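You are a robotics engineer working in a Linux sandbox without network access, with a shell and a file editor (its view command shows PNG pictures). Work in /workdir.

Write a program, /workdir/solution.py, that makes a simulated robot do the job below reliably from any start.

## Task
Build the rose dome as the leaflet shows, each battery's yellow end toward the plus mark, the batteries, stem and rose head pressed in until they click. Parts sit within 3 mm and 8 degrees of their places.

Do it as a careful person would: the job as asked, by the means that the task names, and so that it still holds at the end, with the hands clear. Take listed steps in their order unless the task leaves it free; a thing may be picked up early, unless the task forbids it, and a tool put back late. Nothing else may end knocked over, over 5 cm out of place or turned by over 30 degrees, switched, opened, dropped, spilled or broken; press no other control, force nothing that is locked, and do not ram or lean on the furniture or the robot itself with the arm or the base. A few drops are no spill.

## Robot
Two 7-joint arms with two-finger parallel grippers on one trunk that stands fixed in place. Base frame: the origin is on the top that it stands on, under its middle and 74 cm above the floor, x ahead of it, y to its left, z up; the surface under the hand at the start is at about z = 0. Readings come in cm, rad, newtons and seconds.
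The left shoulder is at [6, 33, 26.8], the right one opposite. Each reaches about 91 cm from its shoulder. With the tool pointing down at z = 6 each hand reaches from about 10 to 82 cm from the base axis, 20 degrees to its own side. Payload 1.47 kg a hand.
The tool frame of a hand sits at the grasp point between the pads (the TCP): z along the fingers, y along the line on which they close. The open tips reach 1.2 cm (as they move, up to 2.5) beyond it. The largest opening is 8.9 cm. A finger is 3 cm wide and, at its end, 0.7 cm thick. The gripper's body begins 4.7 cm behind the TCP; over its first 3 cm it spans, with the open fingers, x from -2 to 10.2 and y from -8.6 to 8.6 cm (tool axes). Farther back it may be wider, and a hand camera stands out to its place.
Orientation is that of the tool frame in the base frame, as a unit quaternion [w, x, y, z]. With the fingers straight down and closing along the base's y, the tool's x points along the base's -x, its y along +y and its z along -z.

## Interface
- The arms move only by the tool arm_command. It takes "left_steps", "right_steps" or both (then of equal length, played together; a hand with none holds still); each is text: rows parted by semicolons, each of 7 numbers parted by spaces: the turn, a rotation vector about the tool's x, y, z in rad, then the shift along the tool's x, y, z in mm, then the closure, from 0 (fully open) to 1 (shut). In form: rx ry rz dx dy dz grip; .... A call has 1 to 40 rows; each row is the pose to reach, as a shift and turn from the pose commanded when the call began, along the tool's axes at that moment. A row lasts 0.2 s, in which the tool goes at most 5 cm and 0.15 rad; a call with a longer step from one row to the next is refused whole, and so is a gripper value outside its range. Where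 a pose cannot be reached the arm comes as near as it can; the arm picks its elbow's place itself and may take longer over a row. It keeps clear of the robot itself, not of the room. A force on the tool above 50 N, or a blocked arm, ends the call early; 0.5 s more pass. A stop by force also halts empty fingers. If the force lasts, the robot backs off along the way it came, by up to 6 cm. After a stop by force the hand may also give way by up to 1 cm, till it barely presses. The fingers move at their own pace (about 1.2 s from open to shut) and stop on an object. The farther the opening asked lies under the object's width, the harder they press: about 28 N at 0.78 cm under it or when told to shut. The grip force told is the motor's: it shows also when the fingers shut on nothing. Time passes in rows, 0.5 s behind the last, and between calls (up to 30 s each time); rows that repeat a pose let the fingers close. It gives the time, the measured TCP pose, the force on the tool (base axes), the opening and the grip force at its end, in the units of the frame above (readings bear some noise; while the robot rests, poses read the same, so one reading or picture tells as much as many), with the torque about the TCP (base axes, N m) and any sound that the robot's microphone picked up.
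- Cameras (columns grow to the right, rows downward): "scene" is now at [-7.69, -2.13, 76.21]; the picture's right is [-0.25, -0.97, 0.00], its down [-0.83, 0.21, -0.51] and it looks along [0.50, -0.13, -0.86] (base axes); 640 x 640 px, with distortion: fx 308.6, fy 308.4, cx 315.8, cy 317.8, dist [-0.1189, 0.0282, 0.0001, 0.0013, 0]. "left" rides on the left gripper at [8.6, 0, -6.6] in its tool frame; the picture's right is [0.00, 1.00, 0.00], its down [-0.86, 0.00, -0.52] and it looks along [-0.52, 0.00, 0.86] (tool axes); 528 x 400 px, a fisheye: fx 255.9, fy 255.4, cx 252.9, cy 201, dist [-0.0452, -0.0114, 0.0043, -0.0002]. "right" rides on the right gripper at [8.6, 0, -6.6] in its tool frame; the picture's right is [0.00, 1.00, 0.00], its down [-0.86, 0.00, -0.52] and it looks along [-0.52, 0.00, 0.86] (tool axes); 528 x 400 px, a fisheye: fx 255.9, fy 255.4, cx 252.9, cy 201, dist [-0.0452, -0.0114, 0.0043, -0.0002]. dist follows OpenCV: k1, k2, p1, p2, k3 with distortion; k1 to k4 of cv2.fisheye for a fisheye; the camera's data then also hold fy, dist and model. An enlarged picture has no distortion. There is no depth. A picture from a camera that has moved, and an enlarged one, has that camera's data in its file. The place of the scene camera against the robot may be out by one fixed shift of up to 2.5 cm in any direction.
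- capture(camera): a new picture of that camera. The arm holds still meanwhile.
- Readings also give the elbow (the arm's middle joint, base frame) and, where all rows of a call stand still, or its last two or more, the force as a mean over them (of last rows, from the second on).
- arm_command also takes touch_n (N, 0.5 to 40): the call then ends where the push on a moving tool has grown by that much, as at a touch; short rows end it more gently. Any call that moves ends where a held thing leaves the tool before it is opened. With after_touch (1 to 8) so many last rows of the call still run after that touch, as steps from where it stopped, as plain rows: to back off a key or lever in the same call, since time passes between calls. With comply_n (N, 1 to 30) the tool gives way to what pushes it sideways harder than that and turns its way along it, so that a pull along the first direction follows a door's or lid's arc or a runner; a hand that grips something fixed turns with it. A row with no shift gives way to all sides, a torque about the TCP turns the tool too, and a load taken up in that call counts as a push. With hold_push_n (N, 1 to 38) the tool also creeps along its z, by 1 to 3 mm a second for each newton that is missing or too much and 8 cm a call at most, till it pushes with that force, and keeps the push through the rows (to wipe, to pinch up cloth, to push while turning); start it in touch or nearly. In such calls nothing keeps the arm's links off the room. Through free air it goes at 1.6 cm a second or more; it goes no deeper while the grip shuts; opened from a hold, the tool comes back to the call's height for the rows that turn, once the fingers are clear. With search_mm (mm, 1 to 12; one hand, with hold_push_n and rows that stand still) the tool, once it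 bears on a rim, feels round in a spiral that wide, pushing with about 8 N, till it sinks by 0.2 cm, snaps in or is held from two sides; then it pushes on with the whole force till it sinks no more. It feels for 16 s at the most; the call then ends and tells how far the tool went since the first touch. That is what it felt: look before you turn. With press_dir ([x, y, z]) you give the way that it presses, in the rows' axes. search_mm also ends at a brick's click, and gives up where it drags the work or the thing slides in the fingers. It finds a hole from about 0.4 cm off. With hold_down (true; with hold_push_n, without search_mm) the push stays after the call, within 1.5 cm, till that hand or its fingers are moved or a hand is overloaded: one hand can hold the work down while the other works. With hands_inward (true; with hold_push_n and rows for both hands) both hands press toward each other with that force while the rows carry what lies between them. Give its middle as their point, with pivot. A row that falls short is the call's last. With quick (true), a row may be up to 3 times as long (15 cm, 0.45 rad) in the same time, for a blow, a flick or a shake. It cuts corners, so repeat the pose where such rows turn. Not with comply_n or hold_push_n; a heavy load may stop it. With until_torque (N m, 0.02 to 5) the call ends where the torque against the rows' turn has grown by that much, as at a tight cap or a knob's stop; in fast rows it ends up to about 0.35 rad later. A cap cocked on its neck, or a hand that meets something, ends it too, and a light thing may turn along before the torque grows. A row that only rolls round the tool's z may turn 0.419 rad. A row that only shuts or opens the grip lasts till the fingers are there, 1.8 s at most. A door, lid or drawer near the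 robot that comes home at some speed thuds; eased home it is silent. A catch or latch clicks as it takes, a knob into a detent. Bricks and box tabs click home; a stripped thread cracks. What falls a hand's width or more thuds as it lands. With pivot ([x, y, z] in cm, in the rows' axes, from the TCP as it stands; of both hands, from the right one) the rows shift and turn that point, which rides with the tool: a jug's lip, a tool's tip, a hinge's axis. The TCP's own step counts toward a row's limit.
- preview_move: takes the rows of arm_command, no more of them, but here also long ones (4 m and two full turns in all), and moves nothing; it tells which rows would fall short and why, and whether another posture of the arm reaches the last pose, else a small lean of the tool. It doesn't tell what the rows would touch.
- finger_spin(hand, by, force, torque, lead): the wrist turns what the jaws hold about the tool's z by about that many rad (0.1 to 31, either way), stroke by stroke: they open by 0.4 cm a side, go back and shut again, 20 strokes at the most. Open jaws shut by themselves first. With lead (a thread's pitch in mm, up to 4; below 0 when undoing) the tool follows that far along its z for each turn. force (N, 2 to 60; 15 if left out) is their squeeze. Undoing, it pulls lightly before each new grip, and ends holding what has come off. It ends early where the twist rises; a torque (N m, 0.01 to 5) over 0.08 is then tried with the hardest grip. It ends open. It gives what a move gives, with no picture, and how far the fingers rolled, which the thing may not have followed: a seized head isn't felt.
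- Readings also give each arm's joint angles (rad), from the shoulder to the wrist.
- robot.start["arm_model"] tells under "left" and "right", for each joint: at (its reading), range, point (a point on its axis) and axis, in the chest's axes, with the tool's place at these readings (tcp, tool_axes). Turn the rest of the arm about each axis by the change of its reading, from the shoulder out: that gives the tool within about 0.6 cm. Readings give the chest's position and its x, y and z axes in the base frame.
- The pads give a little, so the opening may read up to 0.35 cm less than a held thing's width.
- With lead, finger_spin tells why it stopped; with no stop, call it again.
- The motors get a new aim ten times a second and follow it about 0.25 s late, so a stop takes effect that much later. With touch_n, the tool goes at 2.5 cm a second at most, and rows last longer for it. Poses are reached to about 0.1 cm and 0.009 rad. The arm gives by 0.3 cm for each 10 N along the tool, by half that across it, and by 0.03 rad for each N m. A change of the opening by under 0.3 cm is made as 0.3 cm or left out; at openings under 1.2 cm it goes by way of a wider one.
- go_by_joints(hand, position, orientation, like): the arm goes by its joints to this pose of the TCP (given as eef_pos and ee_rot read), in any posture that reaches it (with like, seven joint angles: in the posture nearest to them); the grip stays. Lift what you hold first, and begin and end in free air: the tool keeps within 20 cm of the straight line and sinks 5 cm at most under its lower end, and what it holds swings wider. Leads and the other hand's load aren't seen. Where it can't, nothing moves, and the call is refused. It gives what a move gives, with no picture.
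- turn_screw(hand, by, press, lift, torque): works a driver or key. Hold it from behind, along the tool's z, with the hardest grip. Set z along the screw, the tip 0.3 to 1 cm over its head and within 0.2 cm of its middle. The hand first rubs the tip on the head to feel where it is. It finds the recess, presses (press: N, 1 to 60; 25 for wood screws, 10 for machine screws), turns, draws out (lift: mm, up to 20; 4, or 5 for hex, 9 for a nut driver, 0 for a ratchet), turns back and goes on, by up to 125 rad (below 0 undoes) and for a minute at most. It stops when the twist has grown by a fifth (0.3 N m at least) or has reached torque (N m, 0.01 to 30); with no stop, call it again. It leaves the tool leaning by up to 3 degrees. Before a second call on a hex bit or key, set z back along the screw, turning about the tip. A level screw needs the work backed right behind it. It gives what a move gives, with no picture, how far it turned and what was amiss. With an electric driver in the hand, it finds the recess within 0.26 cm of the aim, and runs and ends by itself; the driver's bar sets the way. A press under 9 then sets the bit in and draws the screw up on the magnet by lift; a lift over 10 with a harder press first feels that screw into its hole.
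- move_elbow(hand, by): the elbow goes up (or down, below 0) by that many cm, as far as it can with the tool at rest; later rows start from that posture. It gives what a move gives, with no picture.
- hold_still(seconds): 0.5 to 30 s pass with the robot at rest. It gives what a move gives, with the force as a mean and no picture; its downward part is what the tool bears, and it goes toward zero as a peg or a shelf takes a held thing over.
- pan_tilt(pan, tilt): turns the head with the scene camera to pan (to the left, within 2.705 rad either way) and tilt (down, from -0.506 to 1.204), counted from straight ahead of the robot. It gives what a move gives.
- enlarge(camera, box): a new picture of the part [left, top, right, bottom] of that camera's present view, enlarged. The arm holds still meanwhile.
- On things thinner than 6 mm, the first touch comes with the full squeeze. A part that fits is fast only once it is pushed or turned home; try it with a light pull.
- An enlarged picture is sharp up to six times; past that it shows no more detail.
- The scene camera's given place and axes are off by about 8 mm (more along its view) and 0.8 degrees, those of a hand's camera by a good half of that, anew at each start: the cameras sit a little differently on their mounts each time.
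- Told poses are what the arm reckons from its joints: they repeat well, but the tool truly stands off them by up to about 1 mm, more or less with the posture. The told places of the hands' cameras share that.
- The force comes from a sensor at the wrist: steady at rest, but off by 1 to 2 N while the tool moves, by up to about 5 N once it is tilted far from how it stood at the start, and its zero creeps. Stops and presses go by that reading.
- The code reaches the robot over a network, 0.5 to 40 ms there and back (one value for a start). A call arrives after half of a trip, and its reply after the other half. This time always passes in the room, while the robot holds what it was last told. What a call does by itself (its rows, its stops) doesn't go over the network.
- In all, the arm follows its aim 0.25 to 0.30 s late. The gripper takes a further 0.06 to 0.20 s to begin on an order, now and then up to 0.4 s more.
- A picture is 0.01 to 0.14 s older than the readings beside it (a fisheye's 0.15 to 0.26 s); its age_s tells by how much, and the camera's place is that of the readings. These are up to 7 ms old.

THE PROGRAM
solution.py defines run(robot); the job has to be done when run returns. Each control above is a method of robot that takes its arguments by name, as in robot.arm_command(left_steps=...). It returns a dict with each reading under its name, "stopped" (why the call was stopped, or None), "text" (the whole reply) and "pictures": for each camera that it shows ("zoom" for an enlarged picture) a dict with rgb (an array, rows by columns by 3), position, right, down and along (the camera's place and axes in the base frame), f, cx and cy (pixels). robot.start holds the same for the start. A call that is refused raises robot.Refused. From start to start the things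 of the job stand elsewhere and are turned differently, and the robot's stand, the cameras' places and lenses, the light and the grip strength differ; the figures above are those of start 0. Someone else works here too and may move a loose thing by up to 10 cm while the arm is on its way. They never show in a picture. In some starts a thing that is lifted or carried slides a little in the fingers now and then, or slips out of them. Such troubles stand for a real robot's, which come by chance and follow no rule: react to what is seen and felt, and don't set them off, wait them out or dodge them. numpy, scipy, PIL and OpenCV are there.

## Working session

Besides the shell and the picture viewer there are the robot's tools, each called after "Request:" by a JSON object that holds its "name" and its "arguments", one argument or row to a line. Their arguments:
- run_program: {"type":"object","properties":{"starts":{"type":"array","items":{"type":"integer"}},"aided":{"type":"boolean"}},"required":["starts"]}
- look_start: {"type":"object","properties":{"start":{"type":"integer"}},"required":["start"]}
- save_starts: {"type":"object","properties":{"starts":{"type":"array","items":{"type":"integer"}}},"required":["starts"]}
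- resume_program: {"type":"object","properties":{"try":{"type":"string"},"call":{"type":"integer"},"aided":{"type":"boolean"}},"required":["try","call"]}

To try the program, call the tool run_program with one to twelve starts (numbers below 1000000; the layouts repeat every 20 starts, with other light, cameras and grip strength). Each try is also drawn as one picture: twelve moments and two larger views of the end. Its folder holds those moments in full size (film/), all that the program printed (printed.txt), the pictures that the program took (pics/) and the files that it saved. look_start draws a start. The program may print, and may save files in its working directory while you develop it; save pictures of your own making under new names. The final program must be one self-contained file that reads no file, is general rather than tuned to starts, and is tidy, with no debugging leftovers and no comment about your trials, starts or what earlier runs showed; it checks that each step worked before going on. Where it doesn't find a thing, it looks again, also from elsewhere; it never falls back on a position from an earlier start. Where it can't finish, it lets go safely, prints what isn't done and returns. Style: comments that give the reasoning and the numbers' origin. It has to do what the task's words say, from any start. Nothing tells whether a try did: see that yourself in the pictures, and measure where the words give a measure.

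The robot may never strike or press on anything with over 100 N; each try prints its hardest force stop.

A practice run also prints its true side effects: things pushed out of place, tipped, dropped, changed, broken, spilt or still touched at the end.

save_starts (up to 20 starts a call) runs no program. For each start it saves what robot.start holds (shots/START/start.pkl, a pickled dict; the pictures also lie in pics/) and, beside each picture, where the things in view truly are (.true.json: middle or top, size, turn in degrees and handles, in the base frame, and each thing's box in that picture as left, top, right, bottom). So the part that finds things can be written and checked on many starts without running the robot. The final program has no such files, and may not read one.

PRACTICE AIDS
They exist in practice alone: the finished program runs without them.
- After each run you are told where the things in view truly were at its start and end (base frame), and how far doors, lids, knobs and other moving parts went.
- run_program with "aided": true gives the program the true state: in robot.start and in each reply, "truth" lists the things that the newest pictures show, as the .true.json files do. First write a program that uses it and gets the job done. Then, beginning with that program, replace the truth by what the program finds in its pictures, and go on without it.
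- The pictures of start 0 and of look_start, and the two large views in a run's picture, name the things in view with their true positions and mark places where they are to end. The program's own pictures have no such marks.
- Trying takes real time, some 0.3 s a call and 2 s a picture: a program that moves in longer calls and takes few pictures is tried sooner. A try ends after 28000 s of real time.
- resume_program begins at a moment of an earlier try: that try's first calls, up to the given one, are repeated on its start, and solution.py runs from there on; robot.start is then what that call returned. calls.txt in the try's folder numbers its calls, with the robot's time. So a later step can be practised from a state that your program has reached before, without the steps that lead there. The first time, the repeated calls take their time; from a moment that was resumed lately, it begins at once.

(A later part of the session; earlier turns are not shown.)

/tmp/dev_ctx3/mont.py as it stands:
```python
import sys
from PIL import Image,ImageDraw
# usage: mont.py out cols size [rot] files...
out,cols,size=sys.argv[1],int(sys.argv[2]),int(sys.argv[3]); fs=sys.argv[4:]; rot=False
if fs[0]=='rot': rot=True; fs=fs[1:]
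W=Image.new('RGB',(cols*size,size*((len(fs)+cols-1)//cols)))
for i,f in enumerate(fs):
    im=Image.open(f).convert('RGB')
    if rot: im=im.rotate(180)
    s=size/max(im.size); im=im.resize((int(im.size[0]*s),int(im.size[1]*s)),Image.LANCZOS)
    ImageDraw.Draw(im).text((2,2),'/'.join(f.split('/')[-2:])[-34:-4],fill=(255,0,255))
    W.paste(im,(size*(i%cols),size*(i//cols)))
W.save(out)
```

```bash
cd /workdir && cat dev/b_arm.py dev/y_dev.py; cat dev/mk.sh
```

```text
# ---------------------------------------------------------------- the room

def cylinder(middle, radius, top, foot=-5.0):
    """Distance from points to an upright cylinder."""
    def distance(points):
        out = np.hypot(points[..., 0] - middle[0], points[..., 1] - middle[1]) - radius
        over = np.maximum(points[..., 2] - top, foot - points[..., 2])
        return np.where((out > 0) & (over > 0), np.hypot(out, over), np.maximum(out, over))
    return distance


def block(pose, half):
    """Distance from points to a box with these half sizes about pose."""
    back = pose.inverse()

    def distance(points):
        out = np.abs(back(points)) - half
        return length(np.maximum(out, 0)) + np.minimum(out.max(-1), 0)
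    return distance


def balls(spheres):
    """Distance from points to a set of spheres (rows of x, y, z, radius)."""
    low, high = (spheres[:, :3] - spheres[:, 3:]).min(0), (spheres[:, :3] + spheres[:, 3:]).max(0)

    def distance(points):
        far = np.maximum(low - points, points - high).max(-1)   # enough for points well away
        near = points[far < 12]
        square = (near ** 2).sum(1)[:, None] + (spheres[:, :3] ** 2).sum(1) - 2 * near @ spheres[:, :3].T
        far[far < 12] = (np.sqrt(np.maximum(square, 0)) - spheres[:, 3]).min(1)
        return far
    return distance


# ---------------------------------------------------------------- the arms

FULL_GAP = 8.88      # opening at closure 0; it falls linearly to 0 at closure 1
FINGER_HALF = 1.4    # half a fingertip's width; 2 cm higher up it is 1.5


def tip_reach(gap):
    """How far the tips stand beyond the TCP: they swing on 5.5 cm links, 1.2 open, 2.5 at most."""
    return np.sqrt(5.5 ** 2 - (gap / 2 - 0.9) ** 2) - 3.0


def finger_spheres(gap):
    """Spheres (tool frame) that fill both fingers: 0.7 cm thick at the end, 1.3 cm higher up."""
    tip = tip_reach(gap)
    one = [(x, gap / 2 + 0.35, tip - 0.35, 0.35) for x in (-1.2, -0.4, 0.4, 1.2)]
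    one += [(x, gap / 2 + 0.65, tip - back, 0.7) for x in (-0.9, 0.9) for back in (1.6, 2.6, 3.6)]
    one = np.array(one)
    return np.vstack([one, one * [1, -1, 1, 1]])


def body_spheres(gap):
    """Spheres (tool frame) round the knuckles, the gripper's body and the camera on its strut."""
    tip = tip_reach(gap)
    side = np.array([(0, gap / 2 + 1.6, tip - 5.0, 1.7), (0, 0.33 * gap + 4.5, tip - 7.7, 1.7),
                     (0, 3.0, -7.0, 2.8), (0, 2.0, -11.5, 3.9)])
    middle = [(0, 0, -7.0, 2.8), (0, 0, -16.5, 5.0), (9.3, 0, -7.7, 2.5), (6.0, 0, -10.5, 1.5),
              (-4.3, 0, -10.2, 2.8)]
    return np.vstack([side, side * [1, -1, 1, 1], middle])


class Chain:
    """One arm's kinematics, for many postures at once, from the robot's own arm model."""

    def __init__(self, model, chest):
        self.at = np.array(model["at"])
        self.low, self.high = np.array(model["range"]).T
        self.low[3] = 0.45   # with the elbow any straighter, the robot counts the arm as stretched
        self.points = chest(model["point"])
        self.axes = unit(np.array(model["axis"]) @ chest.R.T)
        self.tool = chest * Pose(model["tcp"], Rotation.from_matrix(
            np.array(model["tool_axes"]).T).as_matrix())
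        self.cross = np.array([np.cross(np.eye(3), a) for a in self.axes])
        self.shoulder = self.points[0]

    def forward(self, q):
        """TCP places, tool axes, and each joint's point and axis, for postures q (n, 7)."""
        n = len(q)
        R, t = np.tile(np.eye(3), (n, 1, 1)), np.zeros((n, 3))
        points, axes = np.empty((n, 7, 3)), np.empty((n, 7, 3))
        sin, cos = np.sin(q - self.at), np.cos(q - self.at)
        for j, K in enumerate(self.cross):
            points[:, j], axes[:, j] = R @ self.points[j] + t, R @ self.axes[j]
            R = R @ (np.eye(3) + sin[:, j, None, None] * K + (1 - cos[:, j, None, None]) * (K @ K))
            t = points[:, j] - R @ self.points[j]
        return R @ self.tool.p + t, R @ self.tool.R, points, axes

    def pose(self, q):
        p, R = self.forward(q[None])[:2]
        return Pose(p[0], R[0])

    def solve(self, p, R, q, rounds=25):
        """Damped least squares from postures q to poses (p, R); gives postures and which arrived."""
        q = q.copy()
        for i in range(rounds + 1):
            tcp, tool, points, axes = self.forward(q)
            # 20 cm per rad weighs turns like shifts at about a hand's length.
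            error = np.hstack([(p - tcp) / 20, rotvec(R @ tool.transpose(0, 2, 1))])
            if i == rounds:
                return q, length(error) < 0.01
            J = np.concatenate([np.cross(axes, tcp[:, None] - points) / 20, axes], 2)
            gain = np.linalg.solve(J.transpose(0, 2, 1) @ J + 0.003 * np.eye(6), error[..., None])
            step = (J @ gain)[..., 0]
            step *= np.minimum(1, 0.5 / (np.abs(step).max(1, keepdims=True) + 1e-9))
            q = np.clip(q + step, self.low + 0.12, self.high - 0.12)

    def seeds(self, p):
        """Elbow-up postures that face p, with a spread of elbow swings and wrist turns."""
        face = np.sign(self.axes[0, 2]) * bearing(p - self.shoulder)
        return np.array([[face - 0.6 * swing, 0.0, swing, 1.3, wrist, 1.2, roll]
                         for swing, wrist in ((0, 0), (0.9, 0), (-0.9, 0), (0, 1.5), (0, -1.5))
                         for roll in (-1.6, 1.6)])

    def link_spheres(self, points, axes):
        """Spheres (n, k, 4) round the upper arm (the first four), the forearm and the wrist."""
        shoulder, bend, elbow, wrist, flange = (points[:, j] for j in (1, 2, 3, 4, 6))
        along = axes[:, 4] * np.sign(((wrist - elbow) * axes[:, 4]).sum(1, keepdims=True))
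        rows = [(shoulder + (bend - shoulder) * s, 7.0) for s in (0.25, 0.5, 0.75)] + [(elbow, 8.0)]
        rows += [(wrist - along * back, 6.0) for back in (30, 22, 15, 8, 0)]
        rows += [((wrist + flange) / 2, 6.0), (flange, 4.5)]
        return np.stack([np.column_stack([c, np.full(len(c), r)]) for c, r in rows], 1)


def placed(p, R, spheres):
    """Spheres given in a frame, for n poses (p, R) of that frame: (n, k, 4)."""
    centres = spheres[:, :3] @ R.transpose(0, 2, 1) + p[:, None]
    return np.concatenate([centres, np.broadcast_to(spheres[:, 3:], (*centres.shape[:2], 1))], 2)


def room_left(spheres, obstacles):
    """The least free room (n,) between each set of spheres (n, k, 4) and the obstacles."""
    least = np.full(len(spheres), 50.0)
    for distance in obstacles:
        least = np.minimum(least, (distance(spheres[..., :3]) - spheres[..., 3]).min(1))
    return least


class Hand:
    """One arm with its gripper and camera: plans moves clear of the room and carries them out."""

    def __init__(self, cell, name):
        self.cell, self.robot, self.name = cell, cell.robot, name
        start = cell.robot.start
        chest = Pose(start["chest position"], np.array(start["chest axes"]).T)
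        self.chain = Chain(start["arm_model"][name], chest)
        self.aim = self.pose          # the commanded pose, from which rows count
        self.closure = 0.0
        self.part = None              # what it holds,
        self.held = None              # and that part's pose in the tool frame
        self.mount = Pose()           # the camera's true pose in its told frame
        self.lens = View(start["pictures"][name])
        self.camera = self.pose.inverse() * self.lens.told   # as told, in the tool frame

    def reading(self, what):
        return self.cell.last[f"{self.name}_{what}"]

    @property
    def pose(self):
        w, x, y, z = self.reading("ee_rot")
        return Pose(self.reading("eef_pos"), Rotation.from_quat([x, y, z, w]).as_matrix())

    @property
    def q(self):
        return np.array(self.reading("joint angles"))

    @property
    def gap(self):
        return self.reading("finger_gap")

    @property
    def force(self):
        return np.array(self.reading("wrist_force"))

    def grips(self, part):
        """Whether the fingers press on something of this part's width."""
        return part.widths[0] < self.gap < part.widths[1] and self.reading("finger_force") > 0.7

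    @property
    def other(self):
        return next(hand for hand in self.cell.hands if hand is not self)

    @property
    def load(self):
        """Spheres round what is held, in the tool frame."""
        return self.part.spheres(self.held) if self.part else np.zeros((0, 4))

    # ---- planning

    def spheres(self):
        """Spheres round the arm from the shoulder out, with the margin that the robot keeps between arms."""
        p, R, points, axes = self.chain.forward(self.q[None])
        tool = np.vstack([body_spheres(self.gap), finger_spheres(self.gap)[::3], self.load])
        arm = np.vstack([[*self.chain.shoulder, 7.5], self.chain.link_spheres(points, axes)[0]])
        return np.vstack([arm + [0, 0, 0, 6.0], placed(p, R, tool)[0] + [0, 0, 0, 1.0]])

    def room(self, q, gap, ignore=(), other=True, fingers=True):
        """Free room in cm round the arm, and what it holds, in each of the postures q."""
        p, R, points, axes = self.chain.forward(q)
        links = self.chain.link_spheres(points, axes)
        tool = placed(p, R, np.vstack([body_spheres(gap)] + [finger_spheres(gap), self.load] * fingers))
        around = self.cell.obstacles(ignore) + [self.other.column(), balls(self.other.spheres()[:None if other else 1])]
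        far = np.concatenate([links[:, 5:], tool], 1)
        to_upper_arm = length(far[:, 2:, None, :3] - links[:, None, :3, :3]) - far[:, 2:, None, 3] - 6.5
        return np.minimum.reduce([room_left(links[:, :5], around), to_upper_arm.min((1, 2)),
                                  room_left(far, around + [self.column()])])

    def column(self):
        """The arm's own foot and shoulder: 6.5 cm in radius, 7 cm higher than the joint."""
        return cylinder(self.chain.shoulder, 6.5, self.chain.shoulder[2] + 7)

    def postures(self, ways, gap, touched=None, other=True, need=0.8):
        """For each way (a list of poses gone through in straight lines): cost and first posture.

        The cost is infinite where no posture follows the way with the needed room to spare.
        It prefers room, joints far from their ends, a plain elbow and a short trip.
        touched: the way ends with the fingers at these things, which then don't count.
        """
        chain = self.chain
        seeds = [np.vstack([chain.seeds(way[0].p), self.q]) for way in ways]
        q, owner = np.vstack(seeds), np.repeat(np.arange(len(ways)), len(seeds[0]))
        room, edge, first = np.full(len(q), 50.0), np.full(len(q), 9.0), q
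        for k in range(len(ways[0])):
            p, R = np.array([way[k].p for way in ways]), np.array([way[k].R for way in ways])
            before = q
            q, ok = chain.solve(p[owner], R[owner], q, 10 if k else 25)
            if k:
                ok &= np.abs(q - before).max(1) < 1.0
            else:
                first = q
            q, first, owner, room, edge = q[ok], first[ok], owner[ok], room[ok], edge[ok]
            if not len(q):
                break
            at_work = touched is not None and k == len(ways[0]) - 1
            # Steps in between count too: a thing as thin as the stem fits between two poses.
            for share in (1,) if at_work or not k else (1 / 3, 2 / 3, 1):
                room = np.minimum(room, self.room(before[ok] + share * (q - before[ok]), gap,
                                                  touched if at_work else (), other, not at_work))
            edge = np.minimum(edge, np.minimum(q - chain.low, chain.high - q).min(1))
        cost = (0.6 * np.maximum(0, 4 - room) + 5 * np.maximum(0, 0.45 - edge)
                + 0.5 * np.abs(first[:, 2]) + 0.3 * np.abs(first[:, 4])
                + 1.5 * np.maximum(0, 0.5 - np.abs(first[:, 5]))
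                + 0.15 * length((first - self.q) * [1, 1, 1, 1, 1, 1, 0.6]))
        cost[room < need] = np.inf
        costs, best = np.full(len(ways), np.inf), np.zeros((len(ways), 7))
        for i in np.argsort(-cost):
            costs[owner[i]], best[owner[i]] = cost[i], first[i]
        return costs, best

    def route(self, goal):
        """Postures to pass on the way to the posture goal, joined by straight joint moves."""
        start, chain = self.q, self.chain
        ends = self.room(np.array([start, goal]), self.gap)
        # A heavy part hangs from its knob: tilted, it would turn in the fingers.
        plumb = self.held.axis if self.part and self.part.heavy else None

        def free(a, b):
            q = np.linspace(a, b, int(np.abs(b - a).max() / 0.04) + 2)
            p, R = chain.forward(q)[:2]
            # 2.5 cm of room on the way; near an end that has less, as much as it has.
            need = np.minimum.reduce([np.full(len(q), 2.5)] + [
                room - 0.3 + 4 * np.abs(q - end).max(1) for room, end in zip(ends, (start, goal))])
            level = plumb is None or (R[:, 2] @ plumb).min() > np.cos(0.2)
            return level and bool((self.room(q, self.gap) >= need).all())

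        if free(start, goal):
            return [goal]
        # Stations: each end raised, and postures in between raised and drawn in at random.
        random = np.random.default_rng(0)
        lifts = np.array([6.0, 14.0, 24.0])
        share = np.concatenate([np.zeros(3), np.ones(3), random.uniform(0, 1, 70)])
        q = start + share[:, None] * (goal - start)
        q[6:] += random.normal(0, 0.35, (70, 7)) * [1, 0.3, 0.5, 0.3, 0.3, 0.3, 1]
        p, R = chain.forward(q)[:2]
        p[:, 2] += np.concatenate([lifts, lifts, random.uniform(0, 28, 70)])
        if plumb is not None:
            R = np.array([between(r @ plumb, UP) @ r for r in R])
        q, ok = chain.solve(p, R, q)
        q = q[ok & (self.room(q, self.gap) > 2.5)]
        nodes = np.vstack([start, goal, q])
        span = length((nodes[:, None] - nodes) * [1.5, 1.5, 1, 1, 0.6, 0.6, 0.4]) + 0.3
        checked = set()
        for _ in range(400):   # shortest path first; an edge is only checked when it is used
            reach, before = dijkstra(span, indices=1, return_predecessors=True)
            if not np.isfinite(reach[0]):
                break
            path = [0]
            while path[-1] != 1:
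                path.append(before[path[-1]])
            for a, b in zip(path, path[1:]):
                if (a, b) not in checked and not free(nodes[a], nodes[b]):
                    span[a, b] = span[b, a] = np.inf
                    break
                checked.add((a, b))
            else:
                return list(nodes[path[1:]])
        return None

    # ---- moving

    def travel(self, pose, posture):
        """Go by joints through free air to pose, in this posture. False if no way is found."""
        route = self.route(posture)
        if route is None:
            return False
        legs = []
        for a, b in zip([self.q] + route, route):
            # Legs that stay near their chord leave the robot no reason to pick its own detour.
            for n in range(1, 9):
                p = self.chain.forward(np.linspace(a, b, 2 * n + 1))[0]
                if (length(p[1::2] - (p[:-1:2] + p[2::2]) / 2).max() < 8
                        and (np.minimum(p[:-1:2, 2], p[2::2, 2]) - p[1::2, 2]).max() < 2.5):
                    break
            legs += list(np.linspace(a, b, n + 1)[1:])
        for q in legs:
            if not self.leg(pose if q is legs[-1] else self.chain.pose(q), q):
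                return False
        return True

    def leg(self, pose, posture):
        x, y, z, w = Rotation.from_matrix(pose.R).as_quat()
        try:
            self.cell.note(self.robot.go_by_joints(
                hand=self.name, position=[float(v) for v in pose.p],
                orientation=[float(v) for v in (w, x, y, z)], like=[float(v) for v in posture]))
        except self.robot.Refused:
            log("refused", self.name, self.pose.p, pose.p, self.q, posture)   #D
            # The tool can still be led along the same way in rows, unless the wrist has to flip.
            if np.abs(posture - self.q)[[2, 4]].max() > 1.5:
                return False
            way = [self.chain.pose(q) for q in np.linspace(self.q, posture, 13)[1:-1]]
            return self.follow(way + [pose], step=4.0) is None
        stopped = self.cell.last["stopped"]
        arrived = not stopped and length(self.pose.p - pose.p) < 0.6
        if not arrived: log("TRAVEL STOPPED", self.name, stopped, self.pose.p, pose.p)   #D
        self.aim = pose if arrived else self.pose
        if stopped:
            self.cell.bumped(self, stopped)
        return arrived

    def go(self, ways, extra=0.0, **how):
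        """Travel to the start of the best of these ways; gives its number, or None."""
        costs, postures = self.postures(ways, self.gap, **how)
        costs = costs + extra
        for i in np.argsort(costs)[:4]:
            if np.isfinite(costs[i]) and self.travel(ways[i][0], postures[i]):
                return i
        return None

    def send(self, poses, **options):
        """One call with these poses as its rows; gives why it stopped early, or None."""
        steps = [self.aim.inverse() * pose for pose in poses]
        rows = [" ".join(f"{v:.4f}" for v in (*rotvec(s.R), *(10 * s.p), self.closure)) for s in steps]
        self.cell.note(self.robot.arm_command(**{f"{self.name}_steps": ";".join(rows)}, **options))
        stopped = self.cell.last["stopped"]
        if stopped and "as much as was asked" not in stopped: log("STOP", self.pose.p, poses[-1].p, self.q, self.room(self.q[None], self.gap), stopped)   #D
        # After a stop or a push, the robot counts from where the tool is.
        self.aim = self.pose if stopped or "hold_push_n" in options else poses[-1]
        return stopped

    def follow(self, way, step=2.5, **options):
        """Move through these poses, at most step cm a row; gives why it stopped early, or None."""
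        poses = []
        for a, b in zip([self.aim] + way, way):
            turn = length(rotvec(a.R.T @ b.R))
            n = int(np.ceil(max(length(b.p - a.p) / step, turn / 0.12, 1)))
            poses += [a.toward(b, i / n) for i in range(1, n + 1)]
        for i in range(0, len(poses), 40):
            stopped = self.send(poses[i:i + 40], **options)
            if stopped:
                return stopped
            if length(self.pose.p - self.aim.p) > 0.6:
                log("SHORT", self.pose.p, self.aim.p, self.q, self.room(self.q[None], self.gap), self.force, [l for l in self.cell.last["text"].split("\n") if not l.startswith(("left_","right_","chest","head"))])   #D
                self.aim = self.pose   # the robot has given up the pose that it could not reach
                return "the pose is out of reach"
        return None

    def glide(self, *way, **options):
        """Move through free air, where nothing should stop the hand."""
        stopped = self.follow(list(way), **options)
        if stopped:
            if self.cell.last["stopped"]:
                self.cell.bumped(self, stopped)
            raise Trouble(f"the {self.name} hand does not get through: {stopped}")

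    def rise(self, height):
        """Straight up, feeling for what may be in the way."""
        if self.aim.p[2] < height - 1:
            self.follow([Pose(at_height(self.aim.p, height), self.aim.R)], touch_n=10)

    def align(self, point, target):
        """Bring a point of the tool frame right over target: left to itself, the arm lands up to 1 mm aside."""
        for _ in range(3):
            miss = (target - self.pose(point)) * [1, 1, 0]
            log("  miss", miss)   #D
            if length(miss) < 0.035:
                break
            self.glide(self.aim.shifted(miss))

    def set_gap(self, gap):
        self.closure = float(np.clip(1 - gap / FULL_GAP, 0, 1))
        self.send([self.aim])

    # ---- looking

    def screen(self):
        """What hides things from the camera: the fingers at their opening, and the load."""
        return self.gap, np.zeros((0, 4)) if self.part and self.part.clear else self.load

    def shot(self, points, margin):
        """An enlarged picture of these points and what lies within margin cm of them."""
        # A picture is up to 0.26 s older than its readings, so the arm has to have come to rest.
        self.cell.note(self.robot.hold_still(seconds=0.5))
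        tool, points = self.pose, np.atleast_2d(points)
        camera = tool * self.camera * self.mount
        pixels = self.lens.pixels(points, camera)
        rims = self.lens.focal[0] * np.arctan(margin / length(points - camera.p))[:, None]
        low, high = (pixels - rims).min(0), (pixels + rims).max(0)
        # Six times is the most that an enlargement gains.
        half = np.clip((high - low).max() / 2, self.lens.size[0] / 12, self.lens.size[1] / 2)
        middle = np.clip((low + high) / 2, half, self.lens.size - half)
        box = [int(v) for v in (*(middle - half), *(middle + half))]
        picture = self.robot.enlarge(camera=self.name, box=box)["pictures"]["zoom"]
        return View(picture, self.mount, tool, *self.screen())

    def vantage(self, tool, points):
        """The pose tool, moved to or from its camera's side till the most of the points show."""
        view = copy(self.lens)
        view.gap, view.load = self.screen()

        def merit(pose):
            view.tool, view.camera = pose, pose * self.camera
            return view.shows(points).mean() - 0.012 * length(pose.p - tool.p)
        side = heading(bearing(tool.R[:, 0]))
        return max((tool.shifted(by * side) for by in np.arange(-12, 12.1, 2)), key=merit)
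# dev helpers
import pickle, time, sys
from PIL import Image
np.set_printoptions(precision=2,suppress=True,linewidth=220,legacy='1.25')
_log=[None,0,time.process_time()]
def log(*a):
    if _log[0] is None: _log[0]=open('log.txt','a')
    print(*a,file=_log[0],flush=True)
def keep(name,view):
    d={k:((v.p,v.R) if isinstance(v,Pose) else v) for k,v in view.__dict__.items() if k not in('shades','rgb')}
    Image.fromarray(view.rgb).save(name+'.png'); pickle.dump(d,open(name+'.pkl','wb'))
def load(name):
    v=View.__new__(View); d=pickle.load(open(name,'rb'))
    v.__dict__={k:(Pose(*x) if k in('told','camera','tool') and x is not None else x) for k,x in d.items()}; v.__dict__.setdefault('gap',8.88); v.__dict__.setdefault('load',())
    if 'rgb' not in d: v.rgb=np.array(Image.open(name[:-4]+'.png').convert('RGB'))
    return v
def draw(view,pose,outline,name=None,im=None,col=(255,0,255)):
    im=view.rgb.copy() if im is None else im
    for u in in_picture(view,pose,outline)[1]: cv2.circle(im,(int(round(u[0]*16)),int(round(u[1]*16))),20,col,-1,cv2.LINE_AA,4)
    if name: Image.fromarray(im).save(name+'.png')
    return im
def show(name,views,marks):
    _log[1]+=1; name='%03d_%s'%(_log[1],name.split()[-1] if ' ' not in name else name.split('_')[0]+'_'+name.split()[-1])
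    views=views if isinstance(views,list) else [views]; ims=[]
    for k,v in enumerate(views):
        keep(f'v{name}{k}',v); im=v.rgb.copy()
        for j,(p,o) in enumerate(marks): draw(v,p,o,im=im,col=((255,0,255),(0,255,255))[j%2])
        ims.append(cv2.resize(im,(528,528)))
    Image.fromarray(np.hstack(ims)).save(f's{name}.jpg',quality=85); pickle.dump([(p.p,p.R) for p,_ in marks],open(f'm{name}.pkl','wb')); log('  [%s cpu %.0f]'%(name,time.process_time()-_log[2]))
def log_things(c):
    log('things',[(t.name.split()[-1],t.pose and t.place.round(1).tolist()) for t in c.things])
def _pp(p): return p and (p.p,p.R)
def checkpoint(j,part):
    k=j.parts.index(part)
    pickle.dump(dict(clock=j.last['clock'],yaw=j.base_yaw,things=[(_pp(t.pose),_pp(t.seat),t.last_place) for t in j.things],
        hands=[(_pp(h.mount),_pp(h.camera),_pp(h.aim),h.closure) for h in j.hands]),open(f'cp{k}.pkl','wb'))
def resumed(j):
    import glob,os
    if j.last['clock']<1: return False
    d=pickle.load(open('/workdir/resume.pkl','rb')); P=lambda x:x and Pose(*x)
    for t,(a,b,c) in zip(j.things,d['things']): t.pose,t.seat,t.last_place=P(a),P(b),c
    for h,(a,b,c,e) in zip(j.hands,d['hands']): h.mount,h.camera,h.aim,h.closure=P(a),P(b),P(c),e
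    j.base_yaw=d['yaw']; j.blind=False; j.calibrated=True; return True

import os
def start_no():
    try: return int(os.getcwd().split('start')[-1].split('/')[0])
    except Exception: return -1
def true_of(j,part,near,hand):
    T=[t for t in j.robot.capture(camera='scene').get('truth',[])+j.robot.capture(camera=hand.name).get('truth',[]) if t['name'].split()[-1]==part.name.split()[-1]]
    return min(T,key=lambda t:length((np.array(t['centre'])-near)[:2]),default=None)
def shake_off(j,hand,rnd,side=4.5,tilt=.6):
    part=hand.part; hand.glide(hand.aim*Pose([0,rnd.uniform(-side,side),0]))
    c=hand.aim(hand.held.p); w=unit(rnd.normal(size=3)*[1,1,0])*rnd.uniform(.3,1)*tilt*(not part.heavy)
    ends=[hand.aim.turned(rot(a*UP)@w,c).shifted(.7*UP) for a in ROUND]
    cost=hand.postures([[hand.aim,hand.aim.toward(e,.5),e] for e in ends],hand.gap)[0]
    if np.isfinite(cost.min()): hand.go([[ends[rnd.choice(np.flatnonzero(np.isfinite(cost)))]]])
    hand.part=None; part.last_place=c
    hand.closure=float(np.clip(1-(hand.gap+1.5)/FULL_GAP,0,1)); v=rnd.normal(size=3)*[.35,.35,0]
    hand.send([hand.aim.shifted(v*k) for k in range(1,5)]); log('DROPPED',part.name,c,w); return c
def experiment(j):
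    import traceback
    n=start_no(); log('start',n,os.getcwd())
    if 2000<=n<3000: return forced(j,n)
    if not 1000<=n<2000: return False
    rnd=np.random.default_rng(n); j.survey(); P=j.parts
    def truth(part,hand):
        t=true_of(j,part,part.last_place,hand); log('TRUE',part.name,t and (t['centre'],t['tilt'])); return t
    f0=j.find
    def find(part):
        try: f0(part)
        finally: truth(part,j.hands[int(part.last_place[1]<0)])
    j.find=find
    for k in [(5,7,10,4),(6,3,5,4),(10,7,6,3),(3,10,4,5)][n//100%4]:
      part=P[k]
      try:
        log('=====',part.name,j.last['clock'])
        for _ in range(3):
            hand=j.take(part,j.ways_aside)
            if hand is None: log('TROUBLE no take'); break
            hand.go([[w[0].shifted(rnd.uniform(4,12)*UP)*hand.held.inverse()] for w in j.ways_aside(part,3) if abs(w[0].p[1])<42])
            c=shake_off(j,hand,rnd,1,1.5); j.let_go(); j.find(part)
            if part.pose.tilt>.6: break
        for _ in range(3):
            try:
                j.let_go()
                if part.pose is None: j.find(part)
                if part is j.stem:
                    j.build_in(part); truth(part,j.builder[0])
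                else: j.stand_up(part)
                log('TROUBLE none: RECOVERED',part.name); break
            except Trouble as e:
                log('TROUBLE',repr(e))
                if isinstance(e,Lost): j.record(part,None)
      except Exception as e: log('TROUBLE',traceback.format_exc()[-600:]); j.let_go()
    return True

def forced(j,n):
    """Whole build with forced drops; parts chosen by the hundreds digit."""
    rnd=np.random.default_rng(n); P=j.parts; g=n//100%10
    todo={0:[4,5,6,10],1:[0,3,5,7],2:[1,4,7,8],3:[2,3,6,10],4:[4,5],5:[3,6,7,10]}.get(g) or list(rnd.choice([0,1,2,3,4,5,6,7,8,10],4,replace=False))
    p0,f0,b0=j.put_in,j.find,j.build_in
    def truth(part):
        t=true_of(j,part,part.last_place,j.hands[int(part.last_place[1]<0)]); log('TRUE',part.name,t and (t['centre'],t['tilt']))
    def find(part):
        try: f0(part)
        finally: truth(part)
    def put_in(hand):
        part=hand.part; k=P.index(part)
        if k not in todo: return p0(hand)
        todo.remove(k); now=hand.aim*hand.held; s=min(rnd.uniform(0,1.15),1)*(k!=10 or .6); z=max(now.p[2],6)+s*(j.build_top()+4-6)*(k!=10 or .6)
        c=at_height(now.p+s*(j.base.place-now.p),z)
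        hand.go([[upright(c+d*UP,a)*Pose(R=now.R)*hand.held.inverse()] for a in ROUND for d in (0,6)],[d for a in ROUND for d in (0,6)])
        shake_off(j,hand,rnd,.1,1.5*(k!=2 or .3)); raise Lost(part,'was dropped')
    def build_in(part):
        if j.last['clock']>2600: raise j.robot.Refused('dev time is up')
        b0(part)
    j.find,j.put_in,j.build_in=find,put_in,build_in
    return False
def verdict(j):
    T=j.robot.capture(camera='scene').get('truth',[]); B=[t for t in T if t['name'].endswith('base')]
    if not B: return
    B=B[0]; out=[]
    for t in T:
        nm=t['name'].split()[-1]; per={'ring':45,'pair':180,'trio':120,'star':72,'bow':180,'battery':360}.get(nm)
        if per or nm in('cover','stem','head','dome'):
            out.append('%s z%.1f%s%s'%(nm,t['centre'][2],' y%d'%wrap(t['yaw']-B['yaw'],per) if per else ' d%.1f'%length(np.subtract(t['centre'],B['centre'])[:2]),' t%d'%t['tilt'] if t['tilt']>1 and nm!='battery' else ''))
    log('VERDICT',', '.join(out))
#!/bin/bash
# dev build (with logging) -> solution.py and dev/lib.py; "mk.sh final" strips the dev lines (#D); #F lines are final-only
cd /workdir
if [ "$1" = final ]; then cat dev/[a-h]_*.py | grep -v '#D$' | sed 's/   #F$//' > solution.py; else cat dev/[a-h]_*.py dev/y_dev.py | grep -v '#F$' > dev/lib.py; cp dev/lib.py solution.py; fi
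python3 -c "import solution"; wc -l solution.py
```

```bash
cd /workdir && ls runs/051_start2401 | grep -E "dome|knob|bow" ; grep -n -A40 "===== bow" runs/051_start2401/log.txt | cut -c1-220 | head -90
```

```text
m001_glance_dome.pkl
m004_glance_dome.pkl
m007_glance_dome.pkl
m015_glance_dome.pkl
m023_glance_dome.pkl
m031_glance_dome.pkl
m039_glance_dome.pkl
m042_glance_dome.pkl
m045_glance_dome.pkl
m053_glance_dome.pkl
m061_glance_dome.pkl
m068_glance_dome.pkl
m071_glance_dome.pkl
m074_glance_dome.pkl
m076_glance_dome.pkl
m079_glance_dome.pkl
m081_glance_dome.pkl
m084_glance_dome.pkl
m086_glance_dome.pkl
m089_glance_dome.pkl
m091_glance_dome.pkl
m094_glance_dome.pkl
m096_glance_dome.pkl
m099_glance_dome.pkl
m101_glance_dome.pkl
m104_glance_dome.pkl
m106_glance_dome.pkl
m109_glance_dome.pkl
m111_glance_dome.pkl
m114_glance_dome.pkl
m121_glance_dome.pkl
m129_glance_dome.pkl
m137_glance_dome.pkl
m146_glance_dome.pkl
m147_take_dome.pkl
m149_held_dome.pkl
m151_inspect_dome.pkl
m153_glance_bow.pkl
m154_take_bow.pkl
m156_held_bow.pkl
m157_inspect_bow.pkl
m159_inspect_dome.pkl
m160_knob.pkl
m162_inspect_dome.pkl
m163_knob.pkl
m165_inspect_dome.pkl
m166_knob.pkl
m168_inspect_dome.pkl
m169_knob.pkl
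m171_inspect_dome.pkl
m172_inspect_bow.pkl
m174_inspect_dome.pkl
m175_knob.pkl
m177_inspect_dome.pkl
m178_knob.pkl
m180_inspect_dome.pkl
m181_knob.pkl
m183_inspect_dome.pkl
m184_knob.pkl
m186_inspect_dome.pkl
m187_inspect_bow.pkl
m189_inspect_dome.pkl
m190_knob.pkl
m192_inspect_dome.pkl
m193_knob.pkl
m195_inspect_dome.pkl
m196_knob.pkl
m198_inspect_dome.pkl
m199_knob.pkl
m201_inspect_dome.pkl
m202_inspect_bow.pkl
m204_inspect_dome.pkl
m205_knob.pkl
m207_inspect_dome.pkl
m208_knob.pkl
m210_inspect_dome.pkl
m211_knob.pkl
m213_inspect_dome.pkl
m214_knob.pkl
m216_inspect_dome.pkl
m217_inspect_bow.pkl
m219_inspect_dome.pkl
m220_knob.pkl
m222_inspect_dome.pkl
m223_knob.pkl
m225_inspect_dome.pkl
m226_knob.pkl
m228_inspect_dome.pkl
m229_knob.pkl
m231_inspect_dome.pkl
m232_inspect_bow.pkl
m234_inspect_dome.pkl
m235_knob.pkl
m237_inspect_dome.pkl
m238_knob.pkl
m240_inspect_dome.pkl
m241_knob.pkl
m243_inspect_dome.pkl
m244_knob.pkl
m246_inspect_dome.pkl
m247_inspect_bow.pkl
s001_glance_dome.jpg
s004_glance_dome.jpg
s007_glance_dome.jpg
s015_glance_dome.jpg
s023_glance_dome.jpg
s031_glance_dome.jpg
s039_glance_dome.jpg
s042_glance_dome.jpg
s045_glance_dome.jpg
s053_glance_dome.jpg
s061_glance_dome.jpg
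s068_glance_dome.jpg
s071_glance_dome.jpg
s074_glance_dome.jpg
s076_glance_dome.jpg
s079_glance_dome.jpg
s081_glance_dome.jpg
s084_glance_dome.jpg
s086_glance_dome.jpg
s089_glance_dome.jpg
s091_glance_dome.jpg
s094_glance_dome.jpg
s096_glance_dome.jpg
s099_glance_dome.jpg
s101_glance_dome.jpg
s104_glance_dome.jpg
s106_glance_dome.jpg
s109_glance_dome.jpg
s111_glance_dome.jpg
s114_glance_dome.jpg
s121_glance_dome.jpg
s129_glance_dome.jpg
s137_glance_dome.jpg
s146_glance_dome.jpg
s147_take_dome.jpg
s149_held_dome.jpg
s151_inspect_dome.jpg
s153_glance_bow.jpg
s154_take_bow.jpg
s156_held_bow.jpg
s157_inspect_bow.jpg
s159_inspect_dome.jpg
s160_knob.jpg
s162_inspect_dome.jpg
s163_knob.jpg
s165_inspect_dome.jpg
s166_knob.jpg
s168_inspect_dome.jpg
s169_knob.jpg
s171_inspect_dome.jpg
s172_inspect_bow.jpg
s174_inspect_dome.jpg
s175_knob.jpg
s177_inspect_dome.jpg
s178_knob.jpg
s180_inspect_dome.jpg
s181_knob.jpg
s183_inspect_dome.jpg
s184_knob.jpg
s186_inspect_dome.jpg
s187_inspect_bow.jpg
s189_inspect_dome.jpg
s190_knob.jpg
s192_inspect_dome.jpg
s193_knob.jpg
s195_inspect_dome.jpg
s196_knob.jpg
s198_inspect_dome.jpg
s199_knob.jpg
s201_inspect_dome.jpg
s202_inspect_bow.jpg
s204_inspect_dome.jpg
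s205_knob.jpg
s207_inspect_dome.jpg
s208_knob.jpg
s210_inspect_dome.jpg
s211_knob.jpg
s213_inspect_dome.jpg
s214_knob.jpg
s216_inspect_dome.jpg
s217_inspect_bow.jpg
s219_inspect_dome.jpg
s220_knob.jpg
s222_inspect_dome.jpg
s223_knob.jpg
s225_inspect_dome.jpg
s226_knob.jpg
s228_inspect_dome.jpg
s229_knob.jpg
s231_inspect_dome.jpg
s232_inspect_bow.jpg
s234_inspect_dome.jpg
s235_knob.jpg
s237_inspect_dome.jpg
s238_knob.jpg
s240_inspect_dome.jpg
s241_knob.jpg
s243_inspect_dome.jpg
s244_knob.jpg
s246_inspect_dome.jpg
s247_inspect_bow.jpg
v001_glance_dome0.pkl
v001_glance_dome0.png
v004_glance_dome0.pkl
v004_glance_dome0.png
v007_glance_dome0.pkl
v007_glance_dome0.png
v015_glance_dome0.pkl
v015_glance_dome0.png
v023_glance_dome0.pkl
v023_glance_dome0.png
v031_glance_dome0.pkl
v031_glance_dome0.png
v039_glance_dome0.pkl
v039_glance_dome0.png
v042_glance_dome0.pkl
v042_glance_dome0.png
v045_glance_dome0.pkl
v045_glance_dome0.png
v053_glance_dome0.pkl
v053_glance_dome0.png
v061_glance_dome0.pkl
v061_glance_dome0.png
v068_glance_dome0.pkl
v068_glance_dome0.png
v071_glance_dome0.pkl
v071_glance_dome0.png
v074_glance_dome0.pkl
v074_glance_dome0.png
v076_glance_dome0.pkl
v076_glance_dome0.png
v079_glance_dome0.pkl
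v079_glance_dome0.png
v081_glance_dome0.pkl
v081_glance_dome0.png
v084_glance_dome0.pkl
v084_glance_dome0.png
v086_glance_dome0.pkl
v086_glance_dome0.png
v089_glance_dome0.pkl
v089_glance_dome0.png
v091_glance_dome0.pkl
v091_glance_dome0.png
v094_glance_dome0.pkl
v094_glance_dome0.png
v096_glance_dome0.pkl
v096_glance_dome0.png
v099_glance_dome0.pkl
v099_glance_dome0.png
v101_glance_dome0.pkl
v101_glance_dome0.png
v104_glance_dome0.pkl
v104_glance_dome0.png
v106_glance_dome0.pkl
v106_glance_dome0.png
v109_glance_dome0.pkl
v109_glance_dome0.png
v111_glance_dome0.pkl
v111_glance_dome0.png
v114_glance_dome0.pkl
v114_glance_dome0.png
v121_glance_dome0.pkl
v121_glance_dome0.png
v129_glance_dome0.pkl
v129_glance_dome0.png
v137_glance_dome0.pkl
v137_glance_dome0.png
v146_glance_dome0.pkl
v146_glance_dome0.png
v147_take_dome0.pkl
v147_take_dome0.png
v147_take_dome1.pkl
v147_take_dome1.png
v149_held_dome0.pkl
v149_held_dome0.png
v151_inspect_dome0.pkl
v151_inspect_dome0.png
v151_inspect_dome1.pkl
v151_inspect_dome1.png
v153_glance_bow0.pkl
v153_glance_bow0.png
v154_take_bow0.pkl
v154_take_bow0.png
v154_take_bow1.pkl
v154_take_bow1.png
v156_held_bow0.pkl
v156_held_bow0.png
v157_inspect_bow0.pkl
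v157_inspect_bow0.png
v157_inspect_bow1.pkl
v157_inspect_bow1.png
v159_inspect_dome0.pkl
v159_inspect_dome0.png
v159_inspect_dome1.pkl
v159_inspect_dome1.png
v160_knob0.pkl
v160_knob0.png
v160_knob1.pkl
v160_knob1.png
v162_inspect_dome0.pkl
v162_inspect_dome0.png
v162_inspect_dome1.pkl
v162_inspect_dome1.png
v163_knob0.pkl
v163_knob0.png
v163_knob1.pkl
v163_knob1.png
v165_inspect_dome0.pkl
v165_inspect_dome0.png
v165_inspect_dome1.pkl
v165_inspect_dome1.png
v166_knob0.pkl
v166_knob0.png
v166_knob1.pkl
v166_knob1.png
v168_inspect_dome0.pkl
v168_inspect_dome0.png
v168_inspect_dome1.pkl
v168_inspect_dome1.png
v169_knob0.pkl
v169_knob0.png
v169_knob1.pkl
v169_knob1.png
v171_inspect_dome0.pkl
v171_inspect_dome0.png
v171_inspect_dome1.pkl
v171_inspect_dome1.png
v172_inspect_bow0.pkl
v172_inspect_bow0.png
v172_inspect_bow1.pkl
v172_inspect_bow1.png
v174_inspect_dome0.pkl
v174_inspect_dome0.png
v174_inspect_dome1.pkl
v174_inspect_dome1.png
v175_knob0.pkl
v175_knob0.png
v175_knob1.pkl
v175_knob1.png
v177_inspect_dome0.pkl
v177_inspect_dome0.png
v177_inspect_dome1.pkl
v177_inspect_dome1.png
v178_knob0.pkl
v178_knob0.png
v178_knob1.pkl
v178_knob1.png
v180_inspect_dome0.pkl
v180_inspect_dome0.png
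v180_inspect_dome1.pkl
v180_inspect_dome1.png
v181_knob0.pkl
v181_knob0.png
v181_knob1.pkl
v181_knob1.png
v183_inspect_dome0.pkl
v183_inspect_dome0.png
v183_inspect_dome1.pkl
v183_inspect_dome1.png
v184_knob0.pkl
v184_knob0.png
v184_knob1.pkl
v184_knob1.png
v186_inspect_dome0.pkl
v186_inspect_dome0.png
v186_inspect_dome1.pkl
v186_inspect_dome1.png
v187_inspect_bow0.pkl
v187_inspect_bow0.png
v187_inspect_bow1.pkl
v187_inspect_bow1.png
v189_inspect_dome0.pkl
v189_inspect_dome0.png
v189_inspect_dome1.pkl
v189_inspect_dome1.png
v190_knob0.pkl
v190_knob0.png
v190_knob1.pkl
v190_knob1.png
v192_inspect_dome0.pkl
v192_inspect_dome0.png
v192_inspect_dome1.pkl
v192_inspect_dome1.png
v193_knob0.pkl
v193_knob0.png
v193_knob1.pkl
v193_knob1.png
v195_inspect_dome0.pkl
v195_inspect_dome0.png
v195_inspect_dome1.pkl
v195_inspect_dome1.png
v196_knob0.pkl
v196_knob0.png
v196_knob1.pkl
v196_knob1.png
v198_inspect_dome0.pkl
v198_inspect_dome0.png
v198_inspect_dome1.pkl
v198_inspect_dome1.png
v199_knob0.pkl
v199_knob0.png
v199_knob1.pkl
v199_knob1.png
v201_inspect_dome0.pkl
v201_inspect_dome0.png
v201_inspect_dome1.pkl
v201_inspect_dome1.png
v202_inspect_bow0.pkl
v202_inspect_bow0.png
v202_inspect_bow1.pkl
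v202_inspect_bow1.png
v204_inspect_dome0.pkl
v204_inspect_dome0.png
v204_inspect_dome1.pkl
v204_inspect_dome1.png
v205_knob0.pkl
v205_knob0.png
v205_knob1.pkl
v205_knob1.png
v207_inspect_dome0.pkl
v207_inspect_dome0.png
v207_inspect_dome1.pkl
v207_inspect_dome1.png
v208_knob0.pkl
v208_knob0.png
v208_knob1.pkl
v208_knob1.png
v210_inspect_dome0.pkl
v210_inspect_dome0.png
v210_inspect_dome1.pkl
v210_inspect_dome1.png
v211_knob0.pkl
v211_knob0.png
v211_knob1.pkl
v211_knob1.png
v213_inspect_dome0.pkl
v213_inspect_dome0.png
v213_inspect_dome1.pkl
v213_inspect_dome1.png
v214_knob0.pkl
v214_knob0.png
v214_knob1.pkl
v214_knob1.png
v216_inspect_dome0.pkl
v216_inspect_dome0.png
v216_inspect_dome1.pkl
v216_inspect_dome1.png
v217_inspect_bow0.pkl
v217_inspect_bow0.png
v217_inspect_bow1.pkl
v217_inspect_bow1.png
v219_inspect_dome0.pkl
v219_inspect_dome0.png
v219_inspect_dome1.pkl
v219_inspect_dome1.png
v220_knob0.pkl
v220_knob0.png
v220_knob1.pkl
v220_knob1.png
v222_inspect_dome0.pkl
v222_inspect_dome0.png
v222_inspect_dome1.pkl
v222_inspect_dome1.png
v223_knob0.pkl
v223_knob0.png
v223_knob1.pkl
v223_knob1.png
v225_inspect_dome0.pkl
v225_inspect_dome0.png
v225_inspect_dome1.pkl
v225_inspect_dome1.png
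v226_knob0.pkl
v226_knob0.png
v226_knob1.pkl
v226_knob1.png
v228_inspect_dome0.pkl
v228_inspect_dome0.png
v228_inspect_dome1.pkl
v228_inspect_dome1.png
v229_knob0.pkl
v229_knob0.png
v229_knob1.pkl
v229_knob1.png
v231_inspect_dome0.pkl
v231_inspect_dome0.png
v231_inspect_dome1.pkl
v231_inspect_dome1.png
v232_inspect_bow0.pkl
v232_inspect_bow0.png
v232_inspect_bow1.pkl
v232_inspect_bow1.png
v234_inspect_dome0.pkl
v234_inspect_dome0.png
v234_inspect_dome1.pkl
v234_inspect_dome1.png
v235_knob0.pkl
v235_knob0.png
v235_knob1.pkl
v235_knob1.png
v237_inspect_dome0.pkl
v237_inspect_dome0.png
v237_inspect_dome1.pkl
v237_inspect_dome1.png
v238_knob0.pkl
v238_knob0.png
v238_knob1.pkl
v238_knob1.png
v240_inspect_dome0.pkl
v240_inspect_dome0.png
v240_inspect_dome1.pkl
v240_inspect_dome1.png
v241_knob0.pkl
v241_knob0.png
v241_knob1.pkl
v241_knob1.png
v243_inspect_dome0.pkl
v243_inspect_dome0.png
v243_inspect_dome1.pkl
v243_inspect_dome1.png
v244_knob0.pkl
v244_knob0.png
v244_knob1.pkl
v244_knob1.png
v246_inspect_dome0.pkl
v246_inspect_dome0.png
v246_inspect_dome1.pkl
v246_inspect_dome1.png
v247_inspect_bow0.pkl
v247_inspect_bow0.png
v247_inspect_bow1.pkl
v247_inspect_bow1.png
539:===== bow 1771.0
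540-plan bow 22 [(2.4, 'l', -0.22, 0.69), (2.5, 'l', 0.22, 0.69), (2.8, 'l', -0.0, 0.65)]
541-  [153_glance_bow cpu 224]
542-glance bow left [ 32.61 -33.36   0.  ] missing []
543-plan bow 22 [(2.3, 'l', -0.22, 0.69), (2.7, 'l', -0.0, 0.65), (2.7, 'l', 0.22, 0.69)]
544-  [154_take_bow cpu 226]
545-gauge [ 32.83 -33.26  -0.1 ] moved [ 0.22  0.1  -0.1 ] yaw 113.5 tilt 0.0 score 0.85
546-closed 2.2 9.8 off [ 0.02 -0.03  0.07] F [ 0.7 -0.1  1.8]
547-  [155_base cpu 227]
548-base [33.07  2.54 -0.03] moved [-0.09 -0.01 -0.03] yaw -171.0 score 0.60 top [-0.   -0.   -0.01] 0.62
549-backdrop [0. 0. 0.]
550-  [156_held_bow cpu 227]
551-held [ 0.13 -0.    0.01] [-0.23 -0.03  3.52] score 0.34 gap 2.17
552-lowered [0.05 0.03 3.06] F [-0.1  0.  -0.1] M [-0.07, 0.04, 0.0] 2.74 3
553-lowered [ 0.04 -0.03  0.37] F [0.3 0.1 0.8] M [-0.03, 0.01, 0.0] 2.85 6
554-  [157_inspect_bow cpu 228]
555-inspect [-0.11 -0.04 -0.  ] turn 0.9 score 0.73
556-  [158_base cpu 229]
557-base [33.17  2.59 -0.  ] moved [0.11 0.06 0.04] yaw -171.0 score 1.00 top [-0.  0. -0.] 1.00
558-  [159_inspect_dome cpu 229]
559-inspect [-0.77  0.4   0.  ] turn 0.0 score 0.31
560-  [160_knob cpu 230]
561-SHIFT [ 0.77 -0.4  -0.  ] [-0.    0.01  0.  ] 0.03 2.17 [ 0.01 -0.03  0.05]
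562-  miss [ 0.83 -0.55 -0.  ]
563-  miss [ 0.17 -0.15 -0.  ]
564-  miss [-0.09 -0.03 -0.  ]
565-lowered [ 0.82 -0.65  0.12] F [-0.4  0.4 -2.2] M [0.04, 0.13, 0.0] 2.13 3
566-  [161_base cpu 230]
567-base [33.16  2.58 -0.  ] moved [-0.01 -0.01  0.  ] yaw -171.0 score 0.98 top [-0.  0. -0.] 0.98
568-  [162_inspect_dome cpu 230]
569-inspect [-0.76  0.43  0.  ] turn 0.0 score 0.41
570-  [163_knob cpu 231]
571-SHIFT [ 0.76 -0.43 -0.  ] [-0.02 -0.02  0.  ] 0.03 2.17 [ 0.02 -0.01  0.1 ]
572-  miss [ 0.84 -0.6  -0.  ]
573-  miss [ 0.13 -0.09 -0.  ]
574-  miss [ 0.02 -0.04 -0.  ]
575-lowered [ 0.96 -0.66  0.19] F [-0.5  0.4 -2.2] M [0.03, 0.09, -0.01] 2.13 3
576-  [164_base cpu 232]
577-base [33.15  2.57 -0.  ] moved [-0.01 -0.01  0.  ] yaw -171.0 score 0.96 top [-0.  0. -0.] 0.94
578-  [165_inspect_dome cpu 232]
579-inspect [-0.74  0.41  0.  ] turn 0.0 score 0.46
--
601:===== bow 1922.2
602-  [172_inspect_bow cpu 236]
603-inspect [ 0.02  0.03 -0.02] turn 2.7 score 0.73
604-  [173_base cpu 236]
605-base [33.19  2.59 -0.  ] moved [0.02 0.01 0.  ] yaw -171.0 score 0.98 top [-0.  0. -0.] 0.98
606-  [174_inspect_dome cpu 237]
607-inspect [-0.75  0.46 -0.  ] turn 0.0 score 0.32
608-  [175_knob cpu 237]
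609-SHIFT [ 0.75 -0.46  0.  ] [-0.   -0.03  0.  ] 0.04 2.13 [ 0.   -0.01  0.1 ]
610-  miss [ 0.81 -0.5  -0.  ]
611-  miss [ 0.05 -0.17 -0.  ]
612-  miss [-0.01 -0.15 -0.  ]
613-lowered [ 0.8  -0.85  0.21] F [-0.5  0.3 -0.3] M [-0.04, 0.05, 0.0] 2.13 3
614-  [176_base cpu 238]
615-base [33.16  2.58 -0.  ] moved [-0.03 -0.01  0.  ] yaw -171.0 score 0.94 top [-0.  0. -0.] 0.94
616-  [177_inspect_dome cpu 238]
617-inspect [-0.75  0.43  0.  ] turn 0.0 score 0.46
618-  [178_knob cpu 239]
619-SHIFT [ 0.75 -0.43 -0.  ] [-0.03  0.01 -0.  ] 0.02 2.13 [ 0.01 -0.09  0.12]
620-  miss [ 0.87 -0.61 -0.  ]
621-  miss [ 0.1  -0.18 -0.  ]
622-  miss [-0.09  0.01 -0.  ]
623-lowered [ 0.82 -0.73  0.22] F [-0.7  1.   0.2] M [0.17, 0.03, 0.0] 2.13 3
624-  [179_base cpu 240]
625-base [33.15  2.57 -0.  ] moved [-0.01 -0.01 -0.  ] yaw -171.0 score 0.98 top [ 0.  0. -0.] 0.98
626-  [180_inspect_dome cpu 240]
627-inspect [-0.75  0.46 -0.  ] turn 0.0 score 0.44
628-  [181_knob cpu 241]
629-SHIFT [ 0.75 -0.46  0.  ] [-0.01  0.02 -0.  ] 0.03 2.13 [ 0.01 -0.01  0.08]
630-  miss [ 0.84 -0.56 -0.  ]
631-  miss [ 0.   -0.17 -0.  ]
632-  miss [-0.01 -0.07 -0.  ]
633-lowered [ 0.83 -0.82  0.1 ] F [-0.4  0.6 -0.5] M [-0.07, 0.08, 0.01] 2.13 3
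634-  [182_base cpu 241]
635-base [33.16  2.58 -0.  ] moved [0.   0.01 0.  ] yaw -171.0 score 0.96 top [-0.  0. -0.] 0.96
636-  [183_inspect_dome cpu 242]
637-inspect [-0.73  0.43  0.  ] turn 0.0 score 0.44
638-  [184_knob cpu 242]
639-SHIFT [ 0.73 -0.43 -0.  ] [-0.02  0.01  0.  ] 0.02 2.13 [-0.   -0.05  0.03]
640-  miss [ 0.81 -0.63 -0.  ]
641-  miss [ 0.02 -0.13 -0.  ]
--
649:===== bow 2037.0
650-  [187_inspect_bow cpu 244]
651-inspect [-0.06 -0.06  0.01] turn 3.3 score 0.66
652-  [188_base cpu 245]
653-base [33.16  2.58 -0.  ] moved [-0.    0.01  0.  ] yaw -171.0 score 0.94 top [-0.  0. -0.] 0.96
654-  [189_inspect_dome cpu 245]
```

```bash
cd /workdir && python3 dev/mont.py /tmp/m.png 1600 400 runs/051_start2401/s151_inspect_dome.jpg runs/051_start2401/s159_inspect_dome.jpg runs/051_start2401/s160_knob.jpg runs/051_start2401/s162_inspect_dome.jpg runs/051_start2401/s158_base.jpg runs/051_start2401/s165_inspect_dome.jpg; cat /tmp/st.py; cat dev/mont.py
```

```text
import sys,glob; sys.path.insert(0,'/workdir/dev')
from fake import *
stub()
def state(d,k,m=None):
    n=int(d.split('start')[-1])%20; r=Fake(n); j=Job(r); r.job=j; r.part=None; j.blind=False; j.calibrated=True
    c=pickle.load(open(f'{d}/cp{k}.pkl','rb')); P=lambda x:x and Pose(*x)
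    for t,(a,b,e) in zip(j.things,c['things']): t.pose,t.seat,t.last_place=P(a),P(b),e
    for h in j.hands: h.follow([Pose(at_height(h.aim.p,38),h.aim.R)])
    p=j.parts[k]
    if m:
        f=sorted(glob.glob(f'{d}/m*_{m}.pkl'))[-1]; p.pose=Pose(*pickle.load(open(f,'rb'))[0]); p.lies(None)
    return j,p
if __name__=='__main__':
  lib._log[0]=open('/tmp/l.txt','w')
  for s,k,m in ((2002,4,'rest_stem'),(2007,4,'rest_stem'),(2216,4,'rest_stem'),(2003,4,'rest_stem'),(2003,4,'take_stem'),(2111,5,'rest_pair')):
    j,p=state(f'/workdir/runs/049_start{s}',k,m)
    room=j.finger_room(p); takes=[approach(p.pose*g)[::2] for g,_ in p.grips]
    fingers = np.vstack([finger_spheres(gap) for gap in np.linspace(np.mean(p.widths), p.wide, 3)])
    low=np.array([((p.pose*g)(fingers[:,:3])[:,2]-fingers[:,3]).min()-j.floor(p.place) for g,_ in p.grips])
    ok=np.flatnonzero(room>-.15)
    print(s,p.pose.p,np.degrees(p.pose.tilt).round(),'floor',j.floor(p.place),'best lows',np.sort(low)[::-1][:6],'ok',ok,room[ok])
    for h in j.hands:
        c=j.reach(h,takes,p.wide,j.touched(p)); ends=j.ways_in(p); puts=[[q*g for q in w] for g,_ in p.grips for w in ends]
        e=j.reach(h,puts,np.mean(p.widths),j.built()).reshape(len(takes),-1).min(1); print('  ',h.name,c[ok],e[ok],np.isfinite(e).sum())
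import sys
from PIL import Image,ImageDraw
# usage: mont.py out width height files...  (rows of pictures, each scaled to height)
out,width,size=sys.argv[1],int(sys.argv[2]),int(sys.argv[3]); x=y=0; P=[]
for f in sys.argv[4:]:
    im=Image.open(f).convert('RGB'); s=size/im.size[1]; im=im.resize((int(im.size[0]*s),size),Image.LANCZOS)
    ImageDraw.Draw(im).text((2,2),'/'.join(f.split('/')[-2:])[-34:-4],fill=(255,0,255))
    if x+im.size[0]>width: x=0; y+=size
    P.append((im,x,y)); x+=im.size[0]
W=Image.new('RGB',(max(x+im.size[0] for im,x,y in P),y+size))
for im,x,y in P: W.paste(im,(x,y))
W.save(out)
```

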